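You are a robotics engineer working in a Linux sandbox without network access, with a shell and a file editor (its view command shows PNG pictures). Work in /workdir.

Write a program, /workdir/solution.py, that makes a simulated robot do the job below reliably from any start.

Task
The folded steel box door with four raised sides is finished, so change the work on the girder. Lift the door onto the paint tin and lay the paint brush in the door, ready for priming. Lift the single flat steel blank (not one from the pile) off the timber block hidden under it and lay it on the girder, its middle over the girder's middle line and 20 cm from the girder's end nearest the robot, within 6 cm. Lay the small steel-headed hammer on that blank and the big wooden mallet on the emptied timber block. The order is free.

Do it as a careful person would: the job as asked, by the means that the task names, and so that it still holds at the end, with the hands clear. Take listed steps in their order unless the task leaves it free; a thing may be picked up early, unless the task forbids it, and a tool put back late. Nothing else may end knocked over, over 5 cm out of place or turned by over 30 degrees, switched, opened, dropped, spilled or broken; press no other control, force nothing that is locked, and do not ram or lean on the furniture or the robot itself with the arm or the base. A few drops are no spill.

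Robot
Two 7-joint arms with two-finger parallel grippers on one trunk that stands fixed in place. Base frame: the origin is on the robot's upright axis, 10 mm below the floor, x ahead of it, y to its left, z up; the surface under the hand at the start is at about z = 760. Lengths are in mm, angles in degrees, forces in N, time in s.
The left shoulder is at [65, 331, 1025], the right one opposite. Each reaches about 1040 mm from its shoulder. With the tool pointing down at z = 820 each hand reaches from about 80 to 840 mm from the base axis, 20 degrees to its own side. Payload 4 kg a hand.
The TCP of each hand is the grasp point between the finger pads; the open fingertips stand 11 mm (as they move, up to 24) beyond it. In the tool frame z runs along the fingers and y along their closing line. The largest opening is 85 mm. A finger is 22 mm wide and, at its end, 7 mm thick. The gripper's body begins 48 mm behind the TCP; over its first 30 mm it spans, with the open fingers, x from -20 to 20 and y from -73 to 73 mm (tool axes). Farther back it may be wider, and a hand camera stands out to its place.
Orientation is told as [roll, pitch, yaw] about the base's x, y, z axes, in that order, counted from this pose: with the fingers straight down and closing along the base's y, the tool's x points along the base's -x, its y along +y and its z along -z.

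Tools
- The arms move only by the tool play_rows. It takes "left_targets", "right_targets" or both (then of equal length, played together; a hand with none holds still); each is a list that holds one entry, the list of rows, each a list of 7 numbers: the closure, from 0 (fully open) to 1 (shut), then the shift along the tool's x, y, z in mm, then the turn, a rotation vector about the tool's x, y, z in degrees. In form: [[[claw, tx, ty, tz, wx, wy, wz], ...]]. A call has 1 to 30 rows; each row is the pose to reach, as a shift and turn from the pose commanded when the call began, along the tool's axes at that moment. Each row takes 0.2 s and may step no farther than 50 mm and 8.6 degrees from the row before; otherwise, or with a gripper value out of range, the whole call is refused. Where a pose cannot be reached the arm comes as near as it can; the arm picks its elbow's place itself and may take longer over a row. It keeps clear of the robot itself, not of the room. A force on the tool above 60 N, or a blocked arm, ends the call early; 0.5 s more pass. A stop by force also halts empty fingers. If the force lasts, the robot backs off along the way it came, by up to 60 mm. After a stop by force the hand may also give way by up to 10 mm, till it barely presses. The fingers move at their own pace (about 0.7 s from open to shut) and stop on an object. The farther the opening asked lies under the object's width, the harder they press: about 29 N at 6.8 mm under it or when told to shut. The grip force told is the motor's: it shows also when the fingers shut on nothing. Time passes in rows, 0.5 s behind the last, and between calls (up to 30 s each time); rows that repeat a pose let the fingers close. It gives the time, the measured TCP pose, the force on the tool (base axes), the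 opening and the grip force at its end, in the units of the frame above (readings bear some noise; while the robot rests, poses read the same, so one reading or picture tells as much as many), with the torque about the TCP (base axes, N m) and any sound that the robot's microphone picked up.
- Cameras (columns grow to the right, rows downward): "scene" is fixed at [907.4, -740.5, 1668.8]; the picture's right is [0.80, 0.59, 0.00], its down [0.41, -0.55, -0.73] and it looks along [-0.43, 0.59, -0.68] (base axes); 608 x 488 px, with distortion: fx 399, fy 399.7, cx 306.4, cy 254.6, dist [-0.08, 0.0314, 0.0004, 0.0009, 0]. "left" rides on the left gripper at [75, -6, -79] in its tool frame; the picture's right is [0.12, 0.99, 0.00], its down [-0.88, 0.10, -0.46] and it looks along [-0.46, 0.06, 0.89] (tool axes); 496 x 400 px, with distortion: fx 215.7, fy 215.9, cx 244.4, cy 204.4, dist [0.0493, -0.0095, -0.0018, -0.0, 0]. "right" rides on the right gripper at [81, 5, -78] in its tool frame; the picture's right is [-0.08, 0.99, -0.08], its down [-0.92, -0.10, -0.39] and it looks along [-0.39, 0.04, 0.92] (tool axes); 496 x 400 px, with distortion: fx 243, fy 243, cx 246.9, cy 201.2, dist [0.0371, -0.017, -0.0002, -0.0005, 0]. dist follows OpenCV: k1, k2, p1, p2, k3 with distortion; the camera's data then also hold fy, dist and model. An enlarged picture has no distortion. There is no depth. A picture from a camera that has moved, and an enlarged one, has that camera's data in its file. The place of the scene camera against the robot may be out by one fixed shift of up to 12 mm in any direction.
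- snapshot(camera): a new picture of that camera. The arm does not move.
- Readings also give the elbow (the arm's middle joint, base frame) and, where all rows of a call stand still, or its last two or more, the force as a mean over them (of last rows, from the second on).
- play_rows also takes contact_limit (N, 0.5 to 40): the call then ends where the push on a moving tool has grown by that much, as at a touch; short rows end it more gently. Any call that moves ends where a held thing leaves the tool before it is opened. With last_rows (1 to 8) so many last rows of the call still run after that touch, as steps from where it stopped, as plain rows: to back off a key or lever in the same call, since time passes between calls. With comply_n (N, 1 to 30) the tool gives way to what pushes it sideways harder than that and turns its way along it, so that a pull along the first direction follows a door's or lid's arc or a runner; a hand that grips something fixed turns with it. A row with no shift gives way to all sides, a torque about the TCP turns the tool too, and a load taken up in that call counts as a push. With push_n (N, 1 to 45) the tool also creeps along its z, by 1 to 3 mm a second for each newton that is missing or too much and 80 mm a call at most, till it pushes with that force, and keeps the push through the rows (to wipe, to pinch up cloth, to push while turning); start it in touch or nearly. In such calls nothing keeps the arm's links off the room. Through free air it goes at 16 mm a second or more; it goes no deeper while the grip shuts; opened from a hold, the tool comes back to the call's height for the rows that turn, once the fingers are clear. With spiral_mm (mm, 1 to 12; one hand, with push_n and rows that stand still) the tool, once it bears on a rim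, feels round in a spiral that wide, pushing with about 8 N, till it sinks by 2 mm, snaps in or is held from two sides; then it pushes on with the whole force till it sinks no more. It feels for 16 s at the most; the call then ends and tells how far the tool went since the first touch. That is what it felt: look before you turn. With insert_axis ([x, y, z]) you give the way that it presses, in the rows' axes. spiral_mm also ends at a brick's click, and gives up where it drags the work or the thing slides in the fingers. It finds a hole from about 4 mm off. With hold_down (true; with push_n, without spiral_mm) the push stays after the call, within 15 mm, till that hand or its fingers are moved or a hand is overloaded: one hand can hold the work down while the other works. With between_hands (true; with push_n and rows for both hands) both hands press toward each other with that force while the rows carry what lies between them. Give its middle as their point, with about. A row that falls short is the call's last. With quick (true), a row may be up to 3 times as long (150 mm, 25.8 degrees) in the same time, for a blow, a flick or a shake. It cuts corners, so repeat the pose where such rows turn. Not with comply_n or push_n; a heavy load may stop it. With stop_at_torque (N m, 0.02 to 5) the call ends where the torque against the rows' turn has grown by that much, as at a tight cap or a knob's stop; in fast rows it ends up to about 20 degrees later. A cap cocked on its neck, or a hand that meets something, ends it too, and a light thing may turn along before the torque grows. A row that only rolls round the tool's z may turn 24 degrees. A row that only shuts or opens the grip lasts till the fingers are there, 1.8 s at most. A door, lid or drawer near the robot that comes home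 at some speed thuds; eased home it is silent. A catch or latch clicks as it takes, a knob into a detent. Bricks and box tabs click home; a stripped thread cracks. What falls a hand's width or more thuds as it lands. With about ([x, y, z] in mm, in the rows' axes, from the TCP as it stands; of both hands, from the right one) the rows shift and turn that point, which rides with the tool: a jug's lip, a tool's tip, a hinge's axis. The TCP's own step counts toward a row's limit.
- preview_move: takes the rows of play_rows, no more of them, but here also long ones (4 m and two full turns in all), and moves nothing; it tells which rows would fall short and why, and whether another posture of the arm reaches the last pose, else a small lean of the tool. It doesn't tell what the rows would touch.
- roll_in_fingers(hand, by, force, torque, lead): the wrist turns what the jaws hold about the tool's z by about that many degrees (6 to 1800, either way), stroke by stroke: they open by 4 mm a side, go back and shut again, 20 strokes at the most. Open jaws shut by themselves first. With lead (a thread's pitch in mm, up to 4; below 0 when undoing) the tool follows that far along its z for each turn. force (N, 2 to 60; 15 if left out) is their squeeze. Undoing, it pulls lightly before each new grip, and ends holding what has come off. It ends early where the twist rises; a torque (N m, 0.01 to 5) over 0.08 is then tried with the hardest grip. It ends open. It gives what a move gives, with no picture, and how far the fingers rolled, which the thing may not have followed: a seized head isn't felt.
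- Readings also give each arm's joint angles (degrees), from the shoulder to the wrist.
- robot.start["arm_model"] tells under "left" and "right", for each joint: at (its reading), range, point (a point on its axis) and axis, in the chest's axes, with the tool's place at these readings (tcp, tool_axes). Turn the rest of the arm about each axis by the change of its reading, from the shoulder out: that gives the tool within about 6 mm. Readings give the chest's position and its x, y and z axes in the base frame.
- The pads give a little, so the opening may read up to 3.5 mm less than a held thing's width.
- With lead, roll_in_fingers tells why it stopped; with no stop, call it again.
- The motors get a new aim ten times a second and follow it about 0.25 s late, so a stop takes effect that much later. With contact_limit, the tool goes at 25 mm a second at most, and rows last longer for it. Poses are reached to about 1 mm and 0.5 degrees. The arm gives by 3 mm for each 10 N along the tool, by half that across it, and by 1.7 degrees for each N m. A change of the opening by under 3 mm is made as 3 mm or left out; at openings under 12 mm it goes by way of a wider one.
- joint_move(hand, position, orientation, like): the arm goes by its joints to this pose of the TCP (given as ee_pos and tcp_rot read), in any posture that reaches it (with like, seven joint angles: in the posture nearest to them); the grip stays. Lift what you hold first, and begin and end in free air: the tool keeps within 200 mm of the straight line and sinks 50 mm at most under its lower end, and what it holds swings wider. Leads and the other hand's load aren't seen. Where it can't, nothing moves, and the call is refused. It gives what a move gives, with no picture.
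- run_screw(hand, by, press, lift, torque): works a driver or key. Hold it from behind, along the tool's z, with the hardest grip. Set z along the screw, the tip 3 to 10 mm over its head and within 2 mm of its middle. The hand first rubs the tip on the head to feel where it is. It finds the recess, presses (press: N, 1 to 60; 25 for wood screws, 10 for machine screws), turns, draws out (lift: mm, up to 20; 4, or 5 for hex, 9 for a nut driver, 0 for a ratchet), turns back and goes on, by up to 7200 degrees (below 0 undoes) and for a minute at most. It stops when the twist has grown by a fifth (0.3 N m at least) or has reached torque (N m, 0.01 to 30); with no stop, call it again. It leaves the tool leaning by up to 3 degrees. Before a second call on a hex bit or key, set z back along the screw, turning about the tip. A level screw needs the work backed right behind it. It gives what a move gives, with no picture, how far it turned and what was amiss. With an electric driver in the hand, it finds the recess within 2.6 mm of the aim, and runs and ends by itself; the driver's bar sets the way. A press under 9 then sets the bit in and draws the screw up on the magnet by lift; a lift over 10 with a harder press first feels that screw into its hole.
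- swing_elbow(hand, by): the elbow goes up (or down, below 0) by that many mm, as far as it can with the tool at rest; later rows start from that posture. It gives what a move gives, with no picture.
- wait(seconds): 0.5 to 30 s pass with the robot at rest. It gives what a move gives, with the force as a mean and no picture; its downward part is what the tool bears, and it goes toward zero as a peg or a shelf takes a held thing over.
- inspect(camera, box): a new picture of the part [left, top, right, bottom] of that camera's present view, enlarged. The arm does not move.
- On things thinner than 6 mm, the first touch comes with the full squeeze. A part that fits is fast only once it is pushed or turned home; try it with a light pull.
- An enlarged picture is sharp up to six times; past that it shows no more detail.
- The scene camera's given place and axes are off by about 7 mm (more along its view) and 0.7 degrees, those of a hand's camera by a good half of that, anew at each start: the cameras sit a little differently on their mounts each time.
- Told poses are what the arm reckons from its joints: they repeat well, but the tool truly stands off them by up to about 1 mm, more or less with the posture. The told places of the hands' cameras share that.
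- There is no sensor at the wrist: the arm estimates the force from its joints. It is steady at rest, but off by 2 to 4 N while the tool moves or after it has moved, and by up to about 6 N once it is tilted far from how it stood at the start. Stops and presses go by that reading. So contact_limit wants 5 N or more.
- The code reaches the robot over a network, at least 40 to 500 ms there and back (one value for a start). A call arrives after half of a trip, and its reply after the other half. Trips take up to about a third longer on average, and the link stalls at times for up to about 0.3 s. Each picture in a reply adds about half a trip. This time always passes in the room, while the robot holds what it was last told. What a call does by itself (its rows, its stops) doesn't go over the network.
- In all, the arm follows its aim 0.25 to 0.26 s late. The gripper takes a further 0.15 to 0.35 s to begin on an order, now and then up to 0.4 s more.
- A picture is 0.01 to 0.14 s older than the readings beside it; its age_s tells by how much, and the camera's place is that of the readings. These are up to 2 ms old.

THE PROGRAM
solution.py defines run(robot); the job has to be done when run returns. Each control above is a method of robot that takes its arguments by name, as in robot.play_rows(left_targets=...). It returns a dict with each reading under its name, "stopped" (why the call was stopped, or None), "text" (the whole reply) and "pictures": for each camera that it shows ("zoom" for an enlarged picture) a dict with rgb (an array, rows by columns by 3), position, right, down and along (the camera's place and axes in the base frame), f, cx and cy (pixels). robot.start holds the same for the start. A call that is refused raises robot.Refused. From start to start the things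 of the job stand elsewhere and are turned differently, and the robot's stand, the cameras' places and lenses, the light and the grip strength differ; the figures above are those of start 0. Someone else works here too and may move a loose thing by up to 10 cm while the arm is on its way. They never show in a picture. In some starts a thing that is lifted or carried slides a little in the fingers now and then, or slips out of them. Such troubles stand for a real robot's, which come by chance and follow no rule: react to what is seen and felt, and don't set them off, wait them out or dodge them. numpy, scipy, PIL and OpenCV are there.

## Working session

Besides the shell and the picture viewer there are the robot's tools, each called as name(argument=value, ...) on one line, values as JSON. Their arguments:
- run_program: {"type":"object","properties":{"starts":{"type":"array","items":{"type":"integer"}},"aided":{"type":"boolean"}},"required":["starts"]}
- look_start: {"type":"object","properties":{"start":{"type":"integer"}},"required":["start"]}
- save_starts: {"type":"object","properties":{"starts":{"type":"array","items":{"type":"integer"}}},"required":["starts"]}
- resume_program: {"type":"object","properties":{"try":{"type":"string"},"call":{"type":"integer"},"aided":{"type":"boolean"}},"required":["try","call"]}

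Start 0 reads:
t: 0.0
left_ee_pos: [328.7, 321.1, 1228.6]
left_tcp_rot: [0.0, 0.0, 0.0]
left_wrist_force: [0.0, 0.0, 0.0]
left_ft_torque: [0.0, 0.0, 0.0]
left_grip_width: 85.1
left_finger_force: 0.0
left_joint angles: [81.5, -14.6, 57.6, 78.3, 13.0, 109.2, 159.6]
left_elbow: [52.9, 431.1, 1433.1]
right_ee_pos: [375.9, -12.2, 1106.4]
right_tcp_rot: [0.0, 0.0, 0.0]
right_wrist_force: [0.0, 0.0, 0.0]
right_ft_torque: [0.0, 0.0, 0.0]
right_grip_width: 85.1
right_finger_force: 0.1
right_joint angles: [45.1, 18.5, 0.1, 72.9, 0.0, 88.6, 135.0]
right_elbow: [158.0, -239.1, 1424.0]
chest position: [-0.0, 0.1, 1025.0]
chest axes: [[1.0, 0.0, 0.0], [0.0, 1.0, 0.0], [0.0, 0.0, 1.0]]
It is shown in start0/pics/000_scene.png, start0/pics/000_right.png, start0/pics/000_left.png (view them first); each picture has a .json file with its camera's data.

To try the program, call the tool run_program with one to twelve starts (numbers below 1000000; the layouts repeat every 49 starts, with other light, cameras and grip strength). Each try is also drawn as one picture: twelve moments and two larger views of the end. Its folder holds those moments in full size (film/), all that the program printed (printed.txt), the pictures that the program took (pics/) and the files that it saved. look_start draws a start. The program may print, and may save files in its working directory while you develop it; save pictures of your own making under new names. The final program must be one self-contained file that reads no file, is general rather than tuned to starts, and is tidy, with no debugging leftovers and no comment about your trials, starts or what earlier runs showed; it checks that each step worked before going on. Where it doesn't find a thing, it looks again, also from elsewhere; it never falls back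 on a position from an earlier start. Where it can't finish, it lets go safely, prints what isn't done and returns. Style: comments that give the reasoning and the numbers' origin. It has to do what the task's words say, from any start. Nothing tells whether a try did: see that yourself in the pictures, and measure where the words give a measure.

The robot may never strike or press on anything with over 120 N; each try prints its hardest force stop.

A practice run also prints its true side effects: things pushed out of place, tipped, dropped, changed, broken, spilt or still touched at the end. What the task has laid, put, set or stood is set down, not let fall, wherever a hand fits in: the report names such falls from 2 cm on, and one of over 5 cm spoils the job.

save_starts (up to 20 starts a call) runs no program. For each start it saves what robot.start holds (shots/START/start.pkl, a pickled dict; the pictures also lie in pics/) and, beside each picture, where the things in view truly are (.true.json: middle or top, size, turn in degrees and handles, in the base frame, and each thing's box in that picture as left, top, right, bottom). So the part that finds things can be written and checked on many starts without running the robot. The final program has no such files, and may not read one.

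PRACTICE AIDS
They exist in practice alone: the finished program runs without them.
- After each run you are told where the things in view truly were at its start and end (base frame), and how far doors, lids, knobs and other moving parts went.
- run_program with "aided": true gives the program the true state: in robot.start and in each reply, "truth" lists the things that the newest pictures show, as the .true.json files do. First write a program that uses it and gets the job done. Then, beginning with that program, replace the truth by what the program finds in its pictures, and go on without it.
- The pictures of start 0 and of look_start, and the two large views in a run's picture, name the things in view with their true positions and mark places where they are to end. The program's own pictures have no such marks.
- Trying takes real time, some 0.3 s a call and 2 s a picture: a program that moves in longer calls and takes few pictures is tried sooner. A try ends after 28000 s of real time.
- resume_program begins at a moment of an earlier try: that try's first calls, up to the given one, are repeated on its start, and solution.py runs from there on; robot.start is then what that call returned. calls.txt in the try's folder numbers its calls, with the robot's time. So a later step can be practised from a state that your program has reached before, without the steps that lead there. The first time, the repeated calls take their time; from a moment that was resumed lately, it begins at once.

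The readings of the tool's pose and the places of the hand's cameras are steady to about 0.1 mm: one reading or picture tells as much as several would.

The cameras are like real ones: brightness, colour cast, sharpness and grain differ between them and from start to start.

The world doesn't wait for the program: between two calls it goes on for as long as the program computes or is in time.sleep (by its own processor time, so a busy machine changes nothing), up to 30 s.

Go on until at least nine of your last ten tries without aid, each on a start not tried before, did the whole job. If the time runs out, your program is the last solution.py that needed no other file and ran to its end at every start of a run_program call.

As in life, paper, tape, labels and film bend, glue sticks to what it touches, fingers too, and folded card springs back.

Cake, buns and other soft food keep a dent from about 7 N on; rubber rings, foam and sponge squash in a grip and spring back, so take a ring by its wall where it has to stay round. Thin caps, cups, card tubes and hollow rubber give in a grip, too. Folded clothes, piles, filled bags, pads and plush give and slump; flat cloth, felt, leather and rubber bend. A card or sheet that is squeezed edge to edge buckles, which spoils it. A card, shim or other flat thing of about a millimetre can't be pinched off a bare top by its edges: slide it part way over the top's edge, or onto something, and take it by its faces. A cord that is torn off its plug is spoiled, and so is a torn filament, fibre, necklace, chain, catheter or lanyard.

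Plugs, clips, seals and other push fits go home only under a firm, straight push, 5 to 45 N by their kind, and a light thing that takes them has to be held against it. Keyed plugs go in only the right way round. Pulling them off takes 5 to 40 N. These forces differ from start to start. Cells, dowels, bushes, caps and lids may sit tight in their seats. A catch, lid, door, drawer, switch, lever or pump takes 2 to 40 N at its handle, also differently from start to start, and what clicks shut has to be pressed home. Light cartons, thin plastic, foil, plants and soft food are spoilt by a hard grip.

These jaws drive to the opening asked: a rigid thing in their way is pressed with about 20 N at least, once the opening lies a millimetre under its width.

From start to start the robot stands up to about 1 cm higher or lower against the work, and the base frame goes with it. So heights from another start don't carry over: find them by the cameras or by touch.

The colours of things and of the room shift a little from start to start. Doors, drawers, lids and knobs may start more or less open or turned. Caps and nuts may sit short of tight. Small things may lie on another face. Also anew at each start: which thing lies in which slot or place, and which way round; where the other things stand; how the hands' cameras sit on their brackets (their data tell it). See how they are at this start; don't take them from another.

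```bash
cd /workdir; ls -laR . | head -50; cat start0/pics/*.json; nproc; free -g; python3 -V; pip list 2>/dev/null
```

```text
.:
total 16
drwxr-xr-x  4 agent agent 4096 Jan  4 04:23 .
drwxr-xr-x 22 root  root  4096 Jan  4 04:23 ..
drwxr-xr-x  2 agent agent 4096 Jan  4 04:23 pics
drwxr-xr-x  3 agent agent 4096 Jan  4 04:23 start0

./pics:
total 8
drwxr-xr-x 2 agent agent 4096 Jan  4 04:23 .
drwxr-xr-x 4 agent agent 4096 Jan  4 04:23 ..

./start0:
total 12
drwxr-xr-x 3 agent agent 4096 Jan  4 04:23 .
drwxr-xr-x 4 agent agent 4096 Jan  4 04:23 ..
drwxr-xr-x 2 agent agent 4096 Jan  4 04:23 pics

./start0/pics:
total 1120
drwxr-xr-x 2 agent agent   4096 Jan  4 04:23 .
drwxr-xr-x 3 agent agent   4096 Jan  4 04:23 ..
-rw-r--r-- 1 agent agent    273 Jan  1  1970 000_left.json
-rw-r--r-- 1 agent agent 339429 Jan  1  1970 000_left.png
-rw-r--r-- 1 agent agent    274 Jan  1  1970 000_right.json
-rw-r--r-- 1 agent agent 292823 Jan  1  1970 000_right.png
-rw-r--r-- 1 agent agent    271 Jan  1  1970 000_scene.json
-rw-r--r-- 1 agent agent 490590 Jan  1  1970 000_scene.png
{"position": [254.9, 316.0, 1307.2], "right": [-0.1173, 0.9931, 0.0045], "down": [0.8823, 0.1022, 0.4595], "along": [0.4559, 0.0579, -0.8882], "f": 215.7, "cx": 244.4, "cy": 204.4, "fy": 215.9, "dist": [0.0493, -0.0095, -0.0018, -0.0, 0], "model": "radial", "age_s": 0.044}{"position": [294.3, -6.4, 1184.6], "right": [0.0754, 0.9942, 0.0773], "down": [0.9167, -0.0997, 0.3869], "along": [0.3924, 0.0417, -0.9189], "f": 243.0, "cx": 246.9, "cy": 201.2, "fy": 243.0, "dist": [0.0371, -0.017, -0.0002, -0.0005, 0], "model": "radial", "age_s": 0.028}{"position": [907.4, -740.5, 1668.8], "right": [0.8042, 0.5943, 0.0], "down": [0.407, -0.5507, -0.7287], "along": [-0.4331, 0.5861, -0.6848], "f": 399.0, "cx": 306.4, "cy": 254.6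, "fy": 399.7, "dist": [-0.08, 0.0314, 0.0004, 0.0009, 0], "model": "radial", "age_s": 0.026}2
               total        used        free      shared  buff/cache   available
Mem:               3           0           3           0           0           3
Swap:              0           0           0
Python 3.13.15
```

View /workdir/start0/pics/000_scene.png

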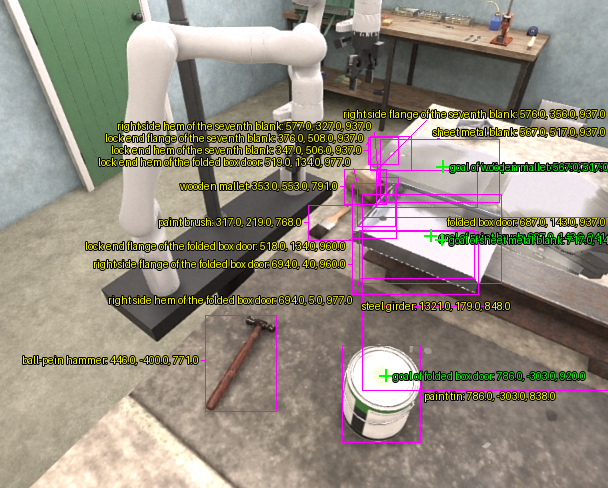

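View /workdir/start0/pics/000_right.png

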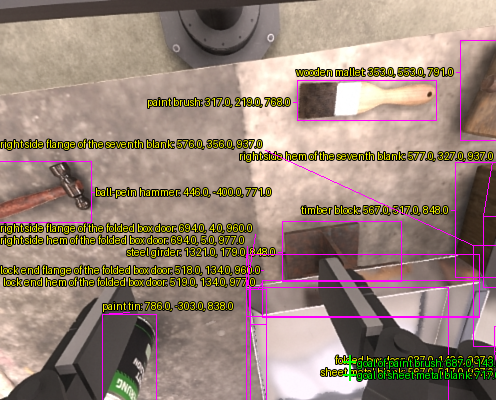

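View /workdir/start0/pics/000_left.png

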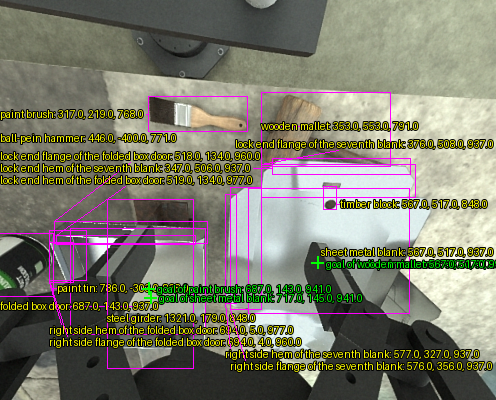

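save_starts(starts=[0,1,2,3,4,5,6,7,8,9,10,11,12,13,14,15,16,17,18,19])

```text
shots/0: start.pkl, pics/000_scene.true.json, pics/000_right.true.json, pics/000_left.true.json
shots/1: start.pkl, pics/000_scene.true.json, pics/000_right.true.json, pics/000_left.true.json
shots/2: start.pkl, pics/000_scene.true.json, pics/000_right.true.json, pics/000_left.true.json
shots/3: start.pkl, pics/000_scene.true.json, pics/000_right.true.json, pics/000_left.true.json
shots/4: start.pkl, pics/000_scene.true.json, pics/000_right.true.json, pics/000_left.true.json
shots/5: start.pkl, pics/000_scene.true.json, pics/000_right.true.json, pics/000_left.true.json
shots/6: start.pkl, pics/000_scene.true.json, pics/000_right.true.json, pics/000_left.true.json
shots/7: start.pkl, pics/000_scene.true.json, pics/000_right.true.json, pics/000_left.true.json
shots/8: start.pkl, pics/000_scene.true.json, pics/000_right.true.json, pics/000_left.true.json
shots/9: start.pkl, pics/000_scene.true.json, pics/000_right.true.json, pics/000_left.true.json
shots/10: start.pkl, pics/000_scene.true.json, pics/000_right.true.json, pics/000_left.true.json
shots/11: start.pkl, pics/000_scene.true.json, pics/000_right.true.json, pics/000_left.true.json
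shots/12: start.pkl, pics/000_scene.true.json, pics/000_right.true.json, pics/000_left.true.json
shots/13: start.pkl, pics/000_scene.true.json, pics/000_right.true.json, pics/000_left.true.json
shots/14: start.pkl, pics/000_scene.true.json, pics/000_right.true.json, pics/000_left.true.json
shots/15: start.pkl, pics/000_scene.true.json, pics/000_right.true.json, pics/000_left.true.json
shots/16: start.pkl, pics/000_scene.true.json, pics/000_right.true.json, pics/000_left.true.json
shots/17: start.pkl, pics/000_scene.true.json, pics/000_right.true.json, pics/000_left.true.json
shots/18: start.pkl, pics/000_scene.true.json, pics/000_right.true.json, pics/000_left.true.json
shots/19: start.pkl, pics/000_scene.true.json, pics/000_right.true.json, pics/000_left.true.json
```

```bash
cd /workdir; python3 -c "
import numpy, scipy, PIL, cv2; print(numpy.__version__, scipy.__version__, PIL.__version__, cv2.__version__)"; python3 -c "import matplotlib" ; python3 -c "import sklearn"; python3 -c "import torch"; which gcc g++ cc; ls -R shots | head -40
```

```text
2.3.5 1.16.1 12.3.0 4.12.0
shots:
0
1
10
11
12
13
14
15
16
17
18
19
2
3
4
5
6
7
8
9

shots/0:
pics
start.pkl

shots/0/pics:
000_left.json
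000_left.png
000_left.true.json
000_right.json
000_right.png
000_right.true.json
000_scene.json
000_scene.png
000_scene.true.json

shots/1:
pics
start.pklTraceback (most recent call last):
  File "<string>", line 1, in <module>
    import matplotlib
ModuleNotFoundError: No module named 'matplotlib'
Traceback (most recent call last):
  File "<string>", line 1, in <module>
    import sklearn
ModuleNotFoundError: No module named 'sklearn'
Traceback (most recent call last):
  File "<string>", line 1, in <module>
    import torch
ModuleNotFoundError: No module named 'torch'
which: no gcc in (/usr/local/sbin:/usr/local/bin:/usr/sbin:/usr/bin:/sbin:/bin)
which: no g++ in (/usr/local/sbin:/usr/local/bin:/usr/sbin:/usr/bin:/sbin:/bin)
which: no cc in (/usr/local/sbin:/usr/local/bin:/usr/sbin:/usr/bin:/sbin:/bin)
```

save_starts(starts=[20,21,22,23,24,25,26,27,28,29,30,31,32,33,34,35,36,37,38,39])

```text
shots/20: start.pkl, pics/000_scene.true.json, pics/000_right.true.json, pics/000_left.true.json
shots/21: start.pkl, pics/000_scene.true.json, pics/000_right.true.json, pics/000_left.true.json
shots/22: start.pkl, pics/000_scene.true.json, pics/000_right.true.json, pics/000_left.true.json
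shots/23: start.pkl, pics/000_scene.true.json, pics/000_right.true.json, pics/000_left.true.json
shots/24: start.pkl, pics/000_scene.true.json, pics/000_right.true.json, pics/000_left.true.json
shots/25: start.pkl, pics/000_scene.true.json, pics/000_right.true.json, pics/000_left.true.json
shots/26: start.pkl, pics/000_scene.true.json, pics/000_right.true.json, pics/000_left.true.json
shots/27: start.pkl, pics/000_scene.true.json, pics/000_right.true.json, pics/000_left.true.json
shots/28: start.pkl, pics/000_scene.true.json, pics/000_right.true.json, pics/000_left.true.json
shots/29: start.pkl, pics/000_scene.true.json, pics/000_right.true.json, pics/000_left.true.json
shots/30: start.pkl, pics/000_scene.true.json, pics/000_right.true.json, pics/000_left.true.json
shots/31: start.pkl, pics/000_scene.true.json, pics/000_right.true.json, pics/000_left.true.json
shots/32: start.pkl, pics/000_scene.true.json, pics/000_right.true.json, pics/000_left.true.json
shots/33: start.pkl, pics/000_scene.true.json, pics/000_right.true.json, pics/000_left.true.json
shots/34: start.pkl, pics/000_scene.true.json, pics/000_right.true.json, pics/000_left.true.json
shots/35: start.pkl, pics/000_scene.true.json, pics/000_right.true.json, pics/000_left.true.json
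shots/36: start.pkl, pics/000_scene.true.json, pics/000_right.true.json, pics/000_left.true.json
shots/37: start.pkl, pics/000_scene.true.json, pics/000_right.true.json, pics/000_left.true.json
shots/38: start.pkl, pics/000_scene.true.json, pics/000_right.true.json, pics/000_left.true.json
shots/39: start.pkl, pics/000_scene.true.json, pics/000_right.true.json, pics/000_left.true.json
```

```bash
cd /workdir; cat shots/0/pics/000_scene.true.json; echo; cat shots/0/pics/000_left.true.json; echo; python3 -c "
import pickle
s=pickle.load(open('shots/0/start.pkl','rb'))
for k,v in s.items():
    if k!='pictures': print(k, repr(v))
for k,v in s['pictures'].items():
    print(k,{a:(b if a!='rgb' else b.shape) for a,b in v.items()})
"
```

```text
{"time_s": 0.0, "things": [{"name": "folded box door", "centre": [687.0, 143.0, 937.0], "size": [277.0, 338.0, 1.0], "yaw": -87.0, "tilt": 0, "foot_top_z": [936.0, 938.0], "box": [362, 194, 501, 283]}, {"name": "paint tin", "centre": [786.0, -303.0, 838.0], "size": [150.0, 150.0, 158.0], "yaw": 175.0, "tilt": 0, "foot_top_z": [759.0, 917.0], "box": [342, 345, 420, 442]}, {"name": "paint brush", "centre": [317.0, 219.0, 768.0], "size": [220.0, 51.0, 17.0], "yaw": -92.0, "tilt": 0, "foot_top_z": [759.0, 776.0], "handles": [[320.0, 283.0, 767.0]], "box": [308, 205, 352, 240]}, {"name": "sheet metal blank", "centre": [567.0, 517.0, 937.0], "size": [277.0, 338.0, 1.0], "yaw": -87.0, "tilt": 0, "foot_top_z": [936.0, 938.0], "box": [380, 139, 499, 202]}, {"name": "steel girder", "centre": [1321.0, 179.0, 848.0], "size": [133.0, 1600.0, 177.0], "yaw": -87.0, "tilt": 0, "foot_top_z": [759.0, 936.0], "box": [362, 217, 630, 390]}, {"name": "ball-pein hammer", "centre": [446.0, -400.0, 771.0], "size": [276.0, 85.0, 26.0], "yaw": 103.0, "tilt": 1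, "foot_top_z": [757.0, 785.0], "box": [205, 315, 276, 411]}, {"name": "wooden mallet", "centre": [353.0, 553.0, 791.0], "size": [360.0, 145.0, 84.0], "yaw": -104.0, "tilt": 5, "foot_top_z": [734.0, 849.0], "box": [344, 169, 386, 204]}, {"name": "timber block", "centre": [567.0, 517.0, 848.0], "size": [120.0, 230.0, 177.0], "yaw": -87.0, "tilt": 0, "foot_top_z": [759.0, 936.0]}, {"name": "lock end hem of the folded box door", "centre": [519.0, 134.0, 977.0], "moves": "turns", "axis": [-0.05, 1.0, 0.0], "pivot": [518.0, 134.0, 983.0], "now": 172.0, "shut_open": [0.0, 90.0], "box": [357, 183, 395, 226]}, {"name": "lock end flange of the folded box door", "centre": [518.0, 134.0, 960.0], "moves": "turns", "axis": [-0.05, 1.0, 0.0], "pivot": [518.0, 134.0, 937.0], "now": 90.0, "shut_open": [0.0, 90.0], "box": [352, 183, 396, 238]}, {"name": "right side hem of the folded box door", "centre": [694.0, 5.0, 977.0], "moves": "turns", "axis": [-1.0, -0.05, 0.0], "pivot": [694.0, 4.0, 983.0], "now": 172.0, "shut_open": [0.0, 90.0], "box": [359, 230, 474, 278]}, {"name": "lock end hem of the seventh blank", "centre": [347.0, 506.0, 937.0], "moves": "turns", "axis": [-0.05, 1.0, 0.0], "pivot": [353.0, 506.0, 937.0], "now": 0.0, "shut_open": [0.0, 90.0], "box": [368, 137, 398, 164]}, {"name": "lock end flange of the seventh blank", "centre": [376.0, 508.0, 937.0], "moves": "turns", "axis": [-0.05, 1.0, 0.0], "pivot": [399.0, 509.0, 937.0], "now": 0.0, "shut_open": [0.0, 90.0], "box": [370, 136, 411, 170]}, {"name": "right side flange of the folded box door", "centre": [694.0, 4.0, 960.0], "moves": "turns", "axis": [-1.0, -0.05, 0.0], "pivot": [694.0, 4.0, 937.0], "now": 90.0, "shut_open": [0.0, 90.0], "box": [352, 231, 478, 294]}, {"name": "right side hem of the seventh blank", "centre":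 [577.0, 327.0, 937.0], "moves": "turns", "axis": [-1.0, -0.05, 0.0], "pivot": [577.0, 333.0, 937.0], "now": 0.0, "shut_open": [0.0, 90.0], "box": [378, 177, 398, 185]}, {"name": "right side flange of the seventh blank", "centre": [576.0, 356.0, 937.0], "moves": "turns", "axis": [-1.0, -0.05, 0.0], "pivot": [575.0, 379.0, 937.0], "now": 0.0, "shut_open": [0.0, 90.0], "box": [376, 170, 477, 207]}]}
{"time_s": 0.0, "things": [{"name": "folded box door", "centre": [687.0, 143.0, 937.0], "size": [277.0, 338.0, 1.0], "yaw": -87.0, "tilt": 0, "foot_top_z": [936.0, 938.0], "box": [70, 228, 205, 334]}, {"name": "paint tin", "centre": [786.0, -303.0, 838.0], "size": [150.0, 150.0, 158.0], "yaw": 175.0, "tilt": 0, "foot_top_z": [759.0, 917.0], "box": [-17, 233, 53, 296]}, {"name": "paint brush", "centre": [317.0, 219.0, 768.0], "size": [220.0, 51.0, 17.0], "yaw": -92.0, "tilt": 0, "foot_top_z": [759.0, 776.0], "handles": [[320.0, 283.0, 767.0]], "box": [148, 96, 247, 131]}, {"name": "sheet metal blank", "centre": [567.0, 517.0, 937.0], "size": [277.0, 338.0, 1.0], "yaw": -87.0, "tilt": 0, "foot_top_z": [936.0, 938.0], "box": [248, 188, 409, 313]}, {"name": "steel girder", "centre": [1321.0, 179.0, 848.0], "size": [133.0, 1600.0, 177.0], "yaw": -87.0, "tilt": 0, "foot_top_z": [759.0, 936.0], "box": [107, 199, 193, 368]}, {"name": "ball-pein hammer", "centre": [446.0, -400.0, 771.0], "size": [276.0, 85.0, 26.0], "yaw": 103.0, "tilt": 1, "foot_top_z": [757.0, 785.0], "box": [-17, 128, -5, 151]}, {"name": "wooden mallet", "centre": [353.0, 553.0, 791.0], "size": [360.0, 145.0, 84.0], "yaw": -104.0, "tilt": 5, "foot_top_z": [734.0, 849.0], "box": [261, 92, 390, 166]}, {"name": "timber block", "centre": [567.0, 517.0, 848.0], "size": [120.0, 230.0, 177.0], "yaw": -87.0, "tilt": 0, "foot_top_z":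 [759.0, 936.0], "box": [323, 186, 336, 209]}, {"name": "lock end hem of the folded box door", "centre": [519.0, 134.0, 977.0], "moves": "turns", "axis": [-0.05, 1.0, 0.0], "pivot": [518.0, 134.0, 983.0], "now": 172.0, "shut_open": [0.0, 90.0], "box": [56, 235, 195, 244]}, {"name": "lock end flange of the folded box door", "centre": [518.0, 134.0, 960.0], "moves": "turns", "axis": [-0.05, 1.0, 0.0], "pivot": [518.0, 134.0, 937.0], "now": 90.0, "shut_open": [0.0, 90.0], "box": [54, 221, 207, 243]}, {"name": "right side hem of the folded box door", "centre": [694.0, 5.0, 977.0], "moves": "turns", "axis": [-1.0, -0.05, 0.0], "pivot": [694.0, 4.0, 983.0], "now": 172.0, "shut_open": [0.0, 90.0], "box": [49, 242, 73, 282]}, {"name": "lock end hem of the seventh blank", "centre": [347.0, 506.0, 937.0], "moves": "turns", "axis": [-0.05, 1.0, 0.0], "pivot": [353.0, 506.0, 937.0], "now": 0.0, "shut_open": [0.0, 90.0], "box": [272, 158, 410, 174]}, {"name": "lock end flange of the seventh blank", "centre": [376.0, 508.0, 937.0], "moves": "turns", "axis": [-0.05, 1.0, 0.0], "pivot": [399.0, 509.0, 937.0], "now": 0.0, "shut_open": [0.0, 90.0], "box": [261, 164, 415, 197]}, {"name": "right side flange of the folded box door", "centre": [694.0, 4.0, 960.0], "moves": "turns", "axis": [-1.0, -0.05, 0.0], "pivot": [694.0, 4.0, 937.0], "now": 90.0, "shut_open": [0.0, 90.0], "box": [49, 230, 86, 280]}, {"name": "right side hem of the seventh blank", "centre": [577.0, 327.0, 937.0], "moves": "turns", "axis": [-1.0, -0.05, 0.0], "pivot": [577.0, 333.0, 937.0], "now": 0.0, "shut_open": [0.0, 90.0], "box": [225, 194, 236, 303]}, {"name": "right side flange of the seventh blank", "centre": [576.0, 356.0, 937.0], "moves": "turns", "axis": [-1.0, -0.05, 0.0], "pivot": [575.0, 379.0, 937.0], "now":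 0.0, "shut_open": [0.0, 90.0], "box": [230, 187, 261, 309]}]}
stopped None
text 't: 0.0\nleft_ee_pos: [328.7, 321.1, 1228.6]\nleft_tcp_rot: [0.0, 0.0, 0.0]\nleft_wrist_force: [0.0, 0.0, 0.0]\nleft_ft_torque: [0.0, 0.0, 0.0]\nleft_grip_width: 85.1\nleft_finger_force: 0.0\nleft_joint angles: [81.5, -14.6, 57.6, 78.3, 13.0, 109.2, 159.6]\nleft_elbow: [52.9, 431.1, 1433.1]\nright_ee_pos: [375.9, -12.2, 1106.4]\nright_tcp_rot: [0.0, 0.0, 0.0]\nright_wrist_force: [0.0, 0.0, 0.0]\nright_ft_torque: [0.0, 0.0, 0.0]\nright_grip_width: 85.1\nright_finger_force: 0.1\nright_joint angles: [45.1, 18.5, 0.1, 72.9, 0.0, 88.6, 135.0]\nright_elbow: [158.0, -239.1, 1424.0]\nchest position: [-0.0, 0.1, 1025.0]\nchest axes: [[1.0, 0.0, 0.0], [0.0, 1.0, 0.0], [0.0, 0.0, 1.0]]'
t 0.0
left_ee_pos [328.7, 321.1, 1228.6]
left_tcp_rot [0.0, 0.0, 0.0]
left_wrist_force [0.0, 0.0, 0.0]
left_ft_torque [0.0, 0.0, 0.0]
left_grip_width 85.1
left_finger_force 0.0
left_joint angles [81.5, -14.6, 57.6, 78.3, 13.0, 109.2, 159.6]
left_elbow [52.9, 431.1, 1433.1]
right_ee_pos [375.9, -12.2, 1106.4]
right_tcp_rot [0.0, 0.0, 0.0]
right_wrist_force [0.0, 0.0, 0.0]
right_ft_torque [0.0, 0.0, 0.0]
right_grip_width 85.1
right_finger_force 0.1
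right_joint angles [45.1, 18.5, 0.1, 72.9, 0.0, 88.6, 135.0]
right_elbow [158.0, -239.1, 1424.0]
chest position [-0.0, 0.1, 1025.0]
chest axes [[1.0, 0.0, 0.0], [0.0, 1.0, 0.0], [0.0, 0.0, 1.0]]
arm_model {'left': {'at': [81.48, -14.58, 57.57, 78.25, 12.99, 109.23, 159.57], 'range': [[-175.0, 175.0], [-126.0, 126.0], [-175.0, 175.0], [2.0, 145.0], [-175.0, 175.0], [-117.0, 117.0], [-175.0, 175.0]], 'point': [[60.0, 330.0, -128.4], [65.3, 330.8, 0.0], [63.8, 384.1, 203.6], [53.3, 430.8, 408.6], [235.2, 356.5, 478.5], [328.8, 321.4, 513.4], [328.7, 321.2, 346.0]], 'axis': [[0.0, 0.0, -1.0], [0.989, 0.1482, 0.0], [-0.0373, 0.2489, 0.9678], [0.4094, 0.8873, -0.2125], [0.8849, -0.3294, 0.3292], [0.349, 0.9371, -0.0003], [-0.0002, -0.0003, -1.0]], 'slides': [False, False, False, False, False, False, False], 'tcp': [328.7, 321.2, 203.9], 'tool_axes': [[-1.0, -0.0001, 0.0002], [-0.0001, 1.0, -0.0003], [-0.0002, -0.0003, -1.0]]}, 'right': {'at': [45.08, 18.53, 0.11, 72.88, -0.03, 88.58, 135.03], 'range': [[-175.0, 175.0], [-126.0, 126.0], [-175.0, 175.0], [2.0, 145.0], [-175.0, 175.0], [-117.0, 117.0], [-175.0, 175.0]], 'point': [[60.0, -330.0, -128.4], [63.8, -333.8, 0.0], [115.5, -291.0, 199.5], [158.2, -239.1, 398.9], [301.1, -87.3, 393.8], [375.9, -12.4, 391.2], [375.8, -12.2, 223.8]], 'axis': [[0.0, 0.0, 1.0], [-0.7081, 0.7062, 0.0], [-0.2244, -0.225, -0.9482], [-0.7068, 0.7075, -0.0006], [-0.7072, -0.7065, 0.0245], [-0.7068, 0.7075, -0.0001], [-0.0002, 0.0, 1.0]], 'slides': [False, False, False, False, False, False, False], 'tcp': [375.9, -12.2, 81.7], 'tool_axes': [[-1.0, -0.0001, -0.0002], [-0.0001, 1.0, 0.0], [0.0002, 0.0, -1.0]]}}
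scene {'position': array([ 907.4, -740.5, 1668.8]), 'right': array([0.8042, 0.5943, 0.    ]), 'down': array([ 0.407 , -0.5507, -0.7287]), 'along': array([-0.4331,  0.5861, -0.6848]), 'f': 399.0, 'cx': 306.4, 'cy': 254.6, 'fy': 399.7, 'dist': array([-0.08  ,  0.0314,  0.0004,  0.0009,  0.    ]), 'model': 'radial', 'age_s': 0.026, 'rgb': (488, 608, 3)}
right {'position': array([ 294.3,   -6.4, 1184.6]), 'right': array([0.0754, 0.9942, 0.0773]), 'down': array([ 0.9167, -0.0997,  0.3869]), 'along': array([ 0.3924,  0.0417, -0.9189]), 'f': 243.0, 'cx': 246.9, 'cy': 201.2, 'fy': 243.0, 'dist': array([ 0.0371, -0.017 , -0.0002, -0.0005,  0.    ]), 'model': 'radial', 'age_s': 0.028, 'rgb': (400, 496, 3)}
left {'position': array([ 254.9,  316. , 1307.2]), 'right': array([-0.1173,  0.9931,  0.0045]), 'down': array([0.8823, 0.1022, 0.4595]), 'along': array([ 0.4559,  0.0579, -0.8882]), 'f': 215.7, 'cx': 244.4, 'cy': 204.4, 'fy': 215.9, 'dist': array([ 0.0493, -0.0095, -0.0018, -0.    ,  0.    ]), 'model': 'radial', 'age_s': 0.044, 'rgb': (400, 496, 3)}
```

save_starts(starts=[40,41,42,43,44,45,46,47,48])

```text
shots/40: start.pkl, pics/000_scene.true.json, pics/000_right.true.json, pics/000_left.true.json
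shots/41: start.pkl, pics/000_scene.true.json, pics/000_right.true.json, pics/000_left.true.json
shots/42: start.pkl, pics/000_scene.true.json, pics/000_right.true.json, pics/000_left.true.json
shots/43: start.pkl, pics/000_scene.true.json, pics/000_right.true.json, pics/000_left.true.json
shots/44: start.pkl, pics/000_scene.true.json, pics/000_right.true.json, pics/000_left.true.json
shots/45: start.pkl, pics/000_scene.true.json, pics/000_right.true.json, pics/000_left.true.json
shots/46: start.pkl, pics/000_scene.true.json, pics/000_right.true.json, pics/000_left.true.json
shots/47: start.pkl, pics/000_scene.true.json, pics/000_right.true.json, pics/000_left.true.json
shots/48: start.pkl, pics/000_scene.true.json, pics/000_right.true.json, pics/000_left.true.json
```

```bash
cd /workdir; mkdir -p dev v; cat > dev/sheet.py <<'E'
import sys, pickle, numpy as np, cv2
def sheet(ims, cols, scale=1, labels=None):
    h=max(i.shape[0] for i in ims); w=max(i.shape[1] for i in ims)
    rows=(len(ims)+cols-1)//cols
    o=np.zeros((rows*h,cols*w,3),np.uint8)
    for k,i in enumerate(ims):
        i=i.copy()
        if labels: cv2.putText(i,str(labels[k]),(5,20),0,0.6,(255,255,0),2)
        o[k//cols*h:k//cols*h+i.shape[0],k%cols*w:k%cols*w+i.shape[1]]=i
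    if scale!=1: o=cv2.resize(o,None,fx=scale,fy=scale,interpolation=cv2.INTER_CUBIC if scale>1 else cv2.INTER_AREA)
    return o
def save(p,im): cv2.imwrite(p,im[...,::-1])
if __name__=='__main__':
    cam=sys.argv[1]; ss=[int(x) for x in sys.argv[4:]]
    ims=[pickle.load(open(f'shots/{s}/start.pkl','rb'))['pictures'][cam]['rgb'] for s in ss]
    save('v/sheet.png',sheet(ims,int(sys.argv[2]),float(sys.argv[3]),ss))
E
python3 dev/sheet.py scene 1 2.5 0; cp v/sheet.png v/a.png; python3 dev/sheet.py scene 3 1 1 2 3 4 5 6 7 8 9
```

```text
(no output)
```

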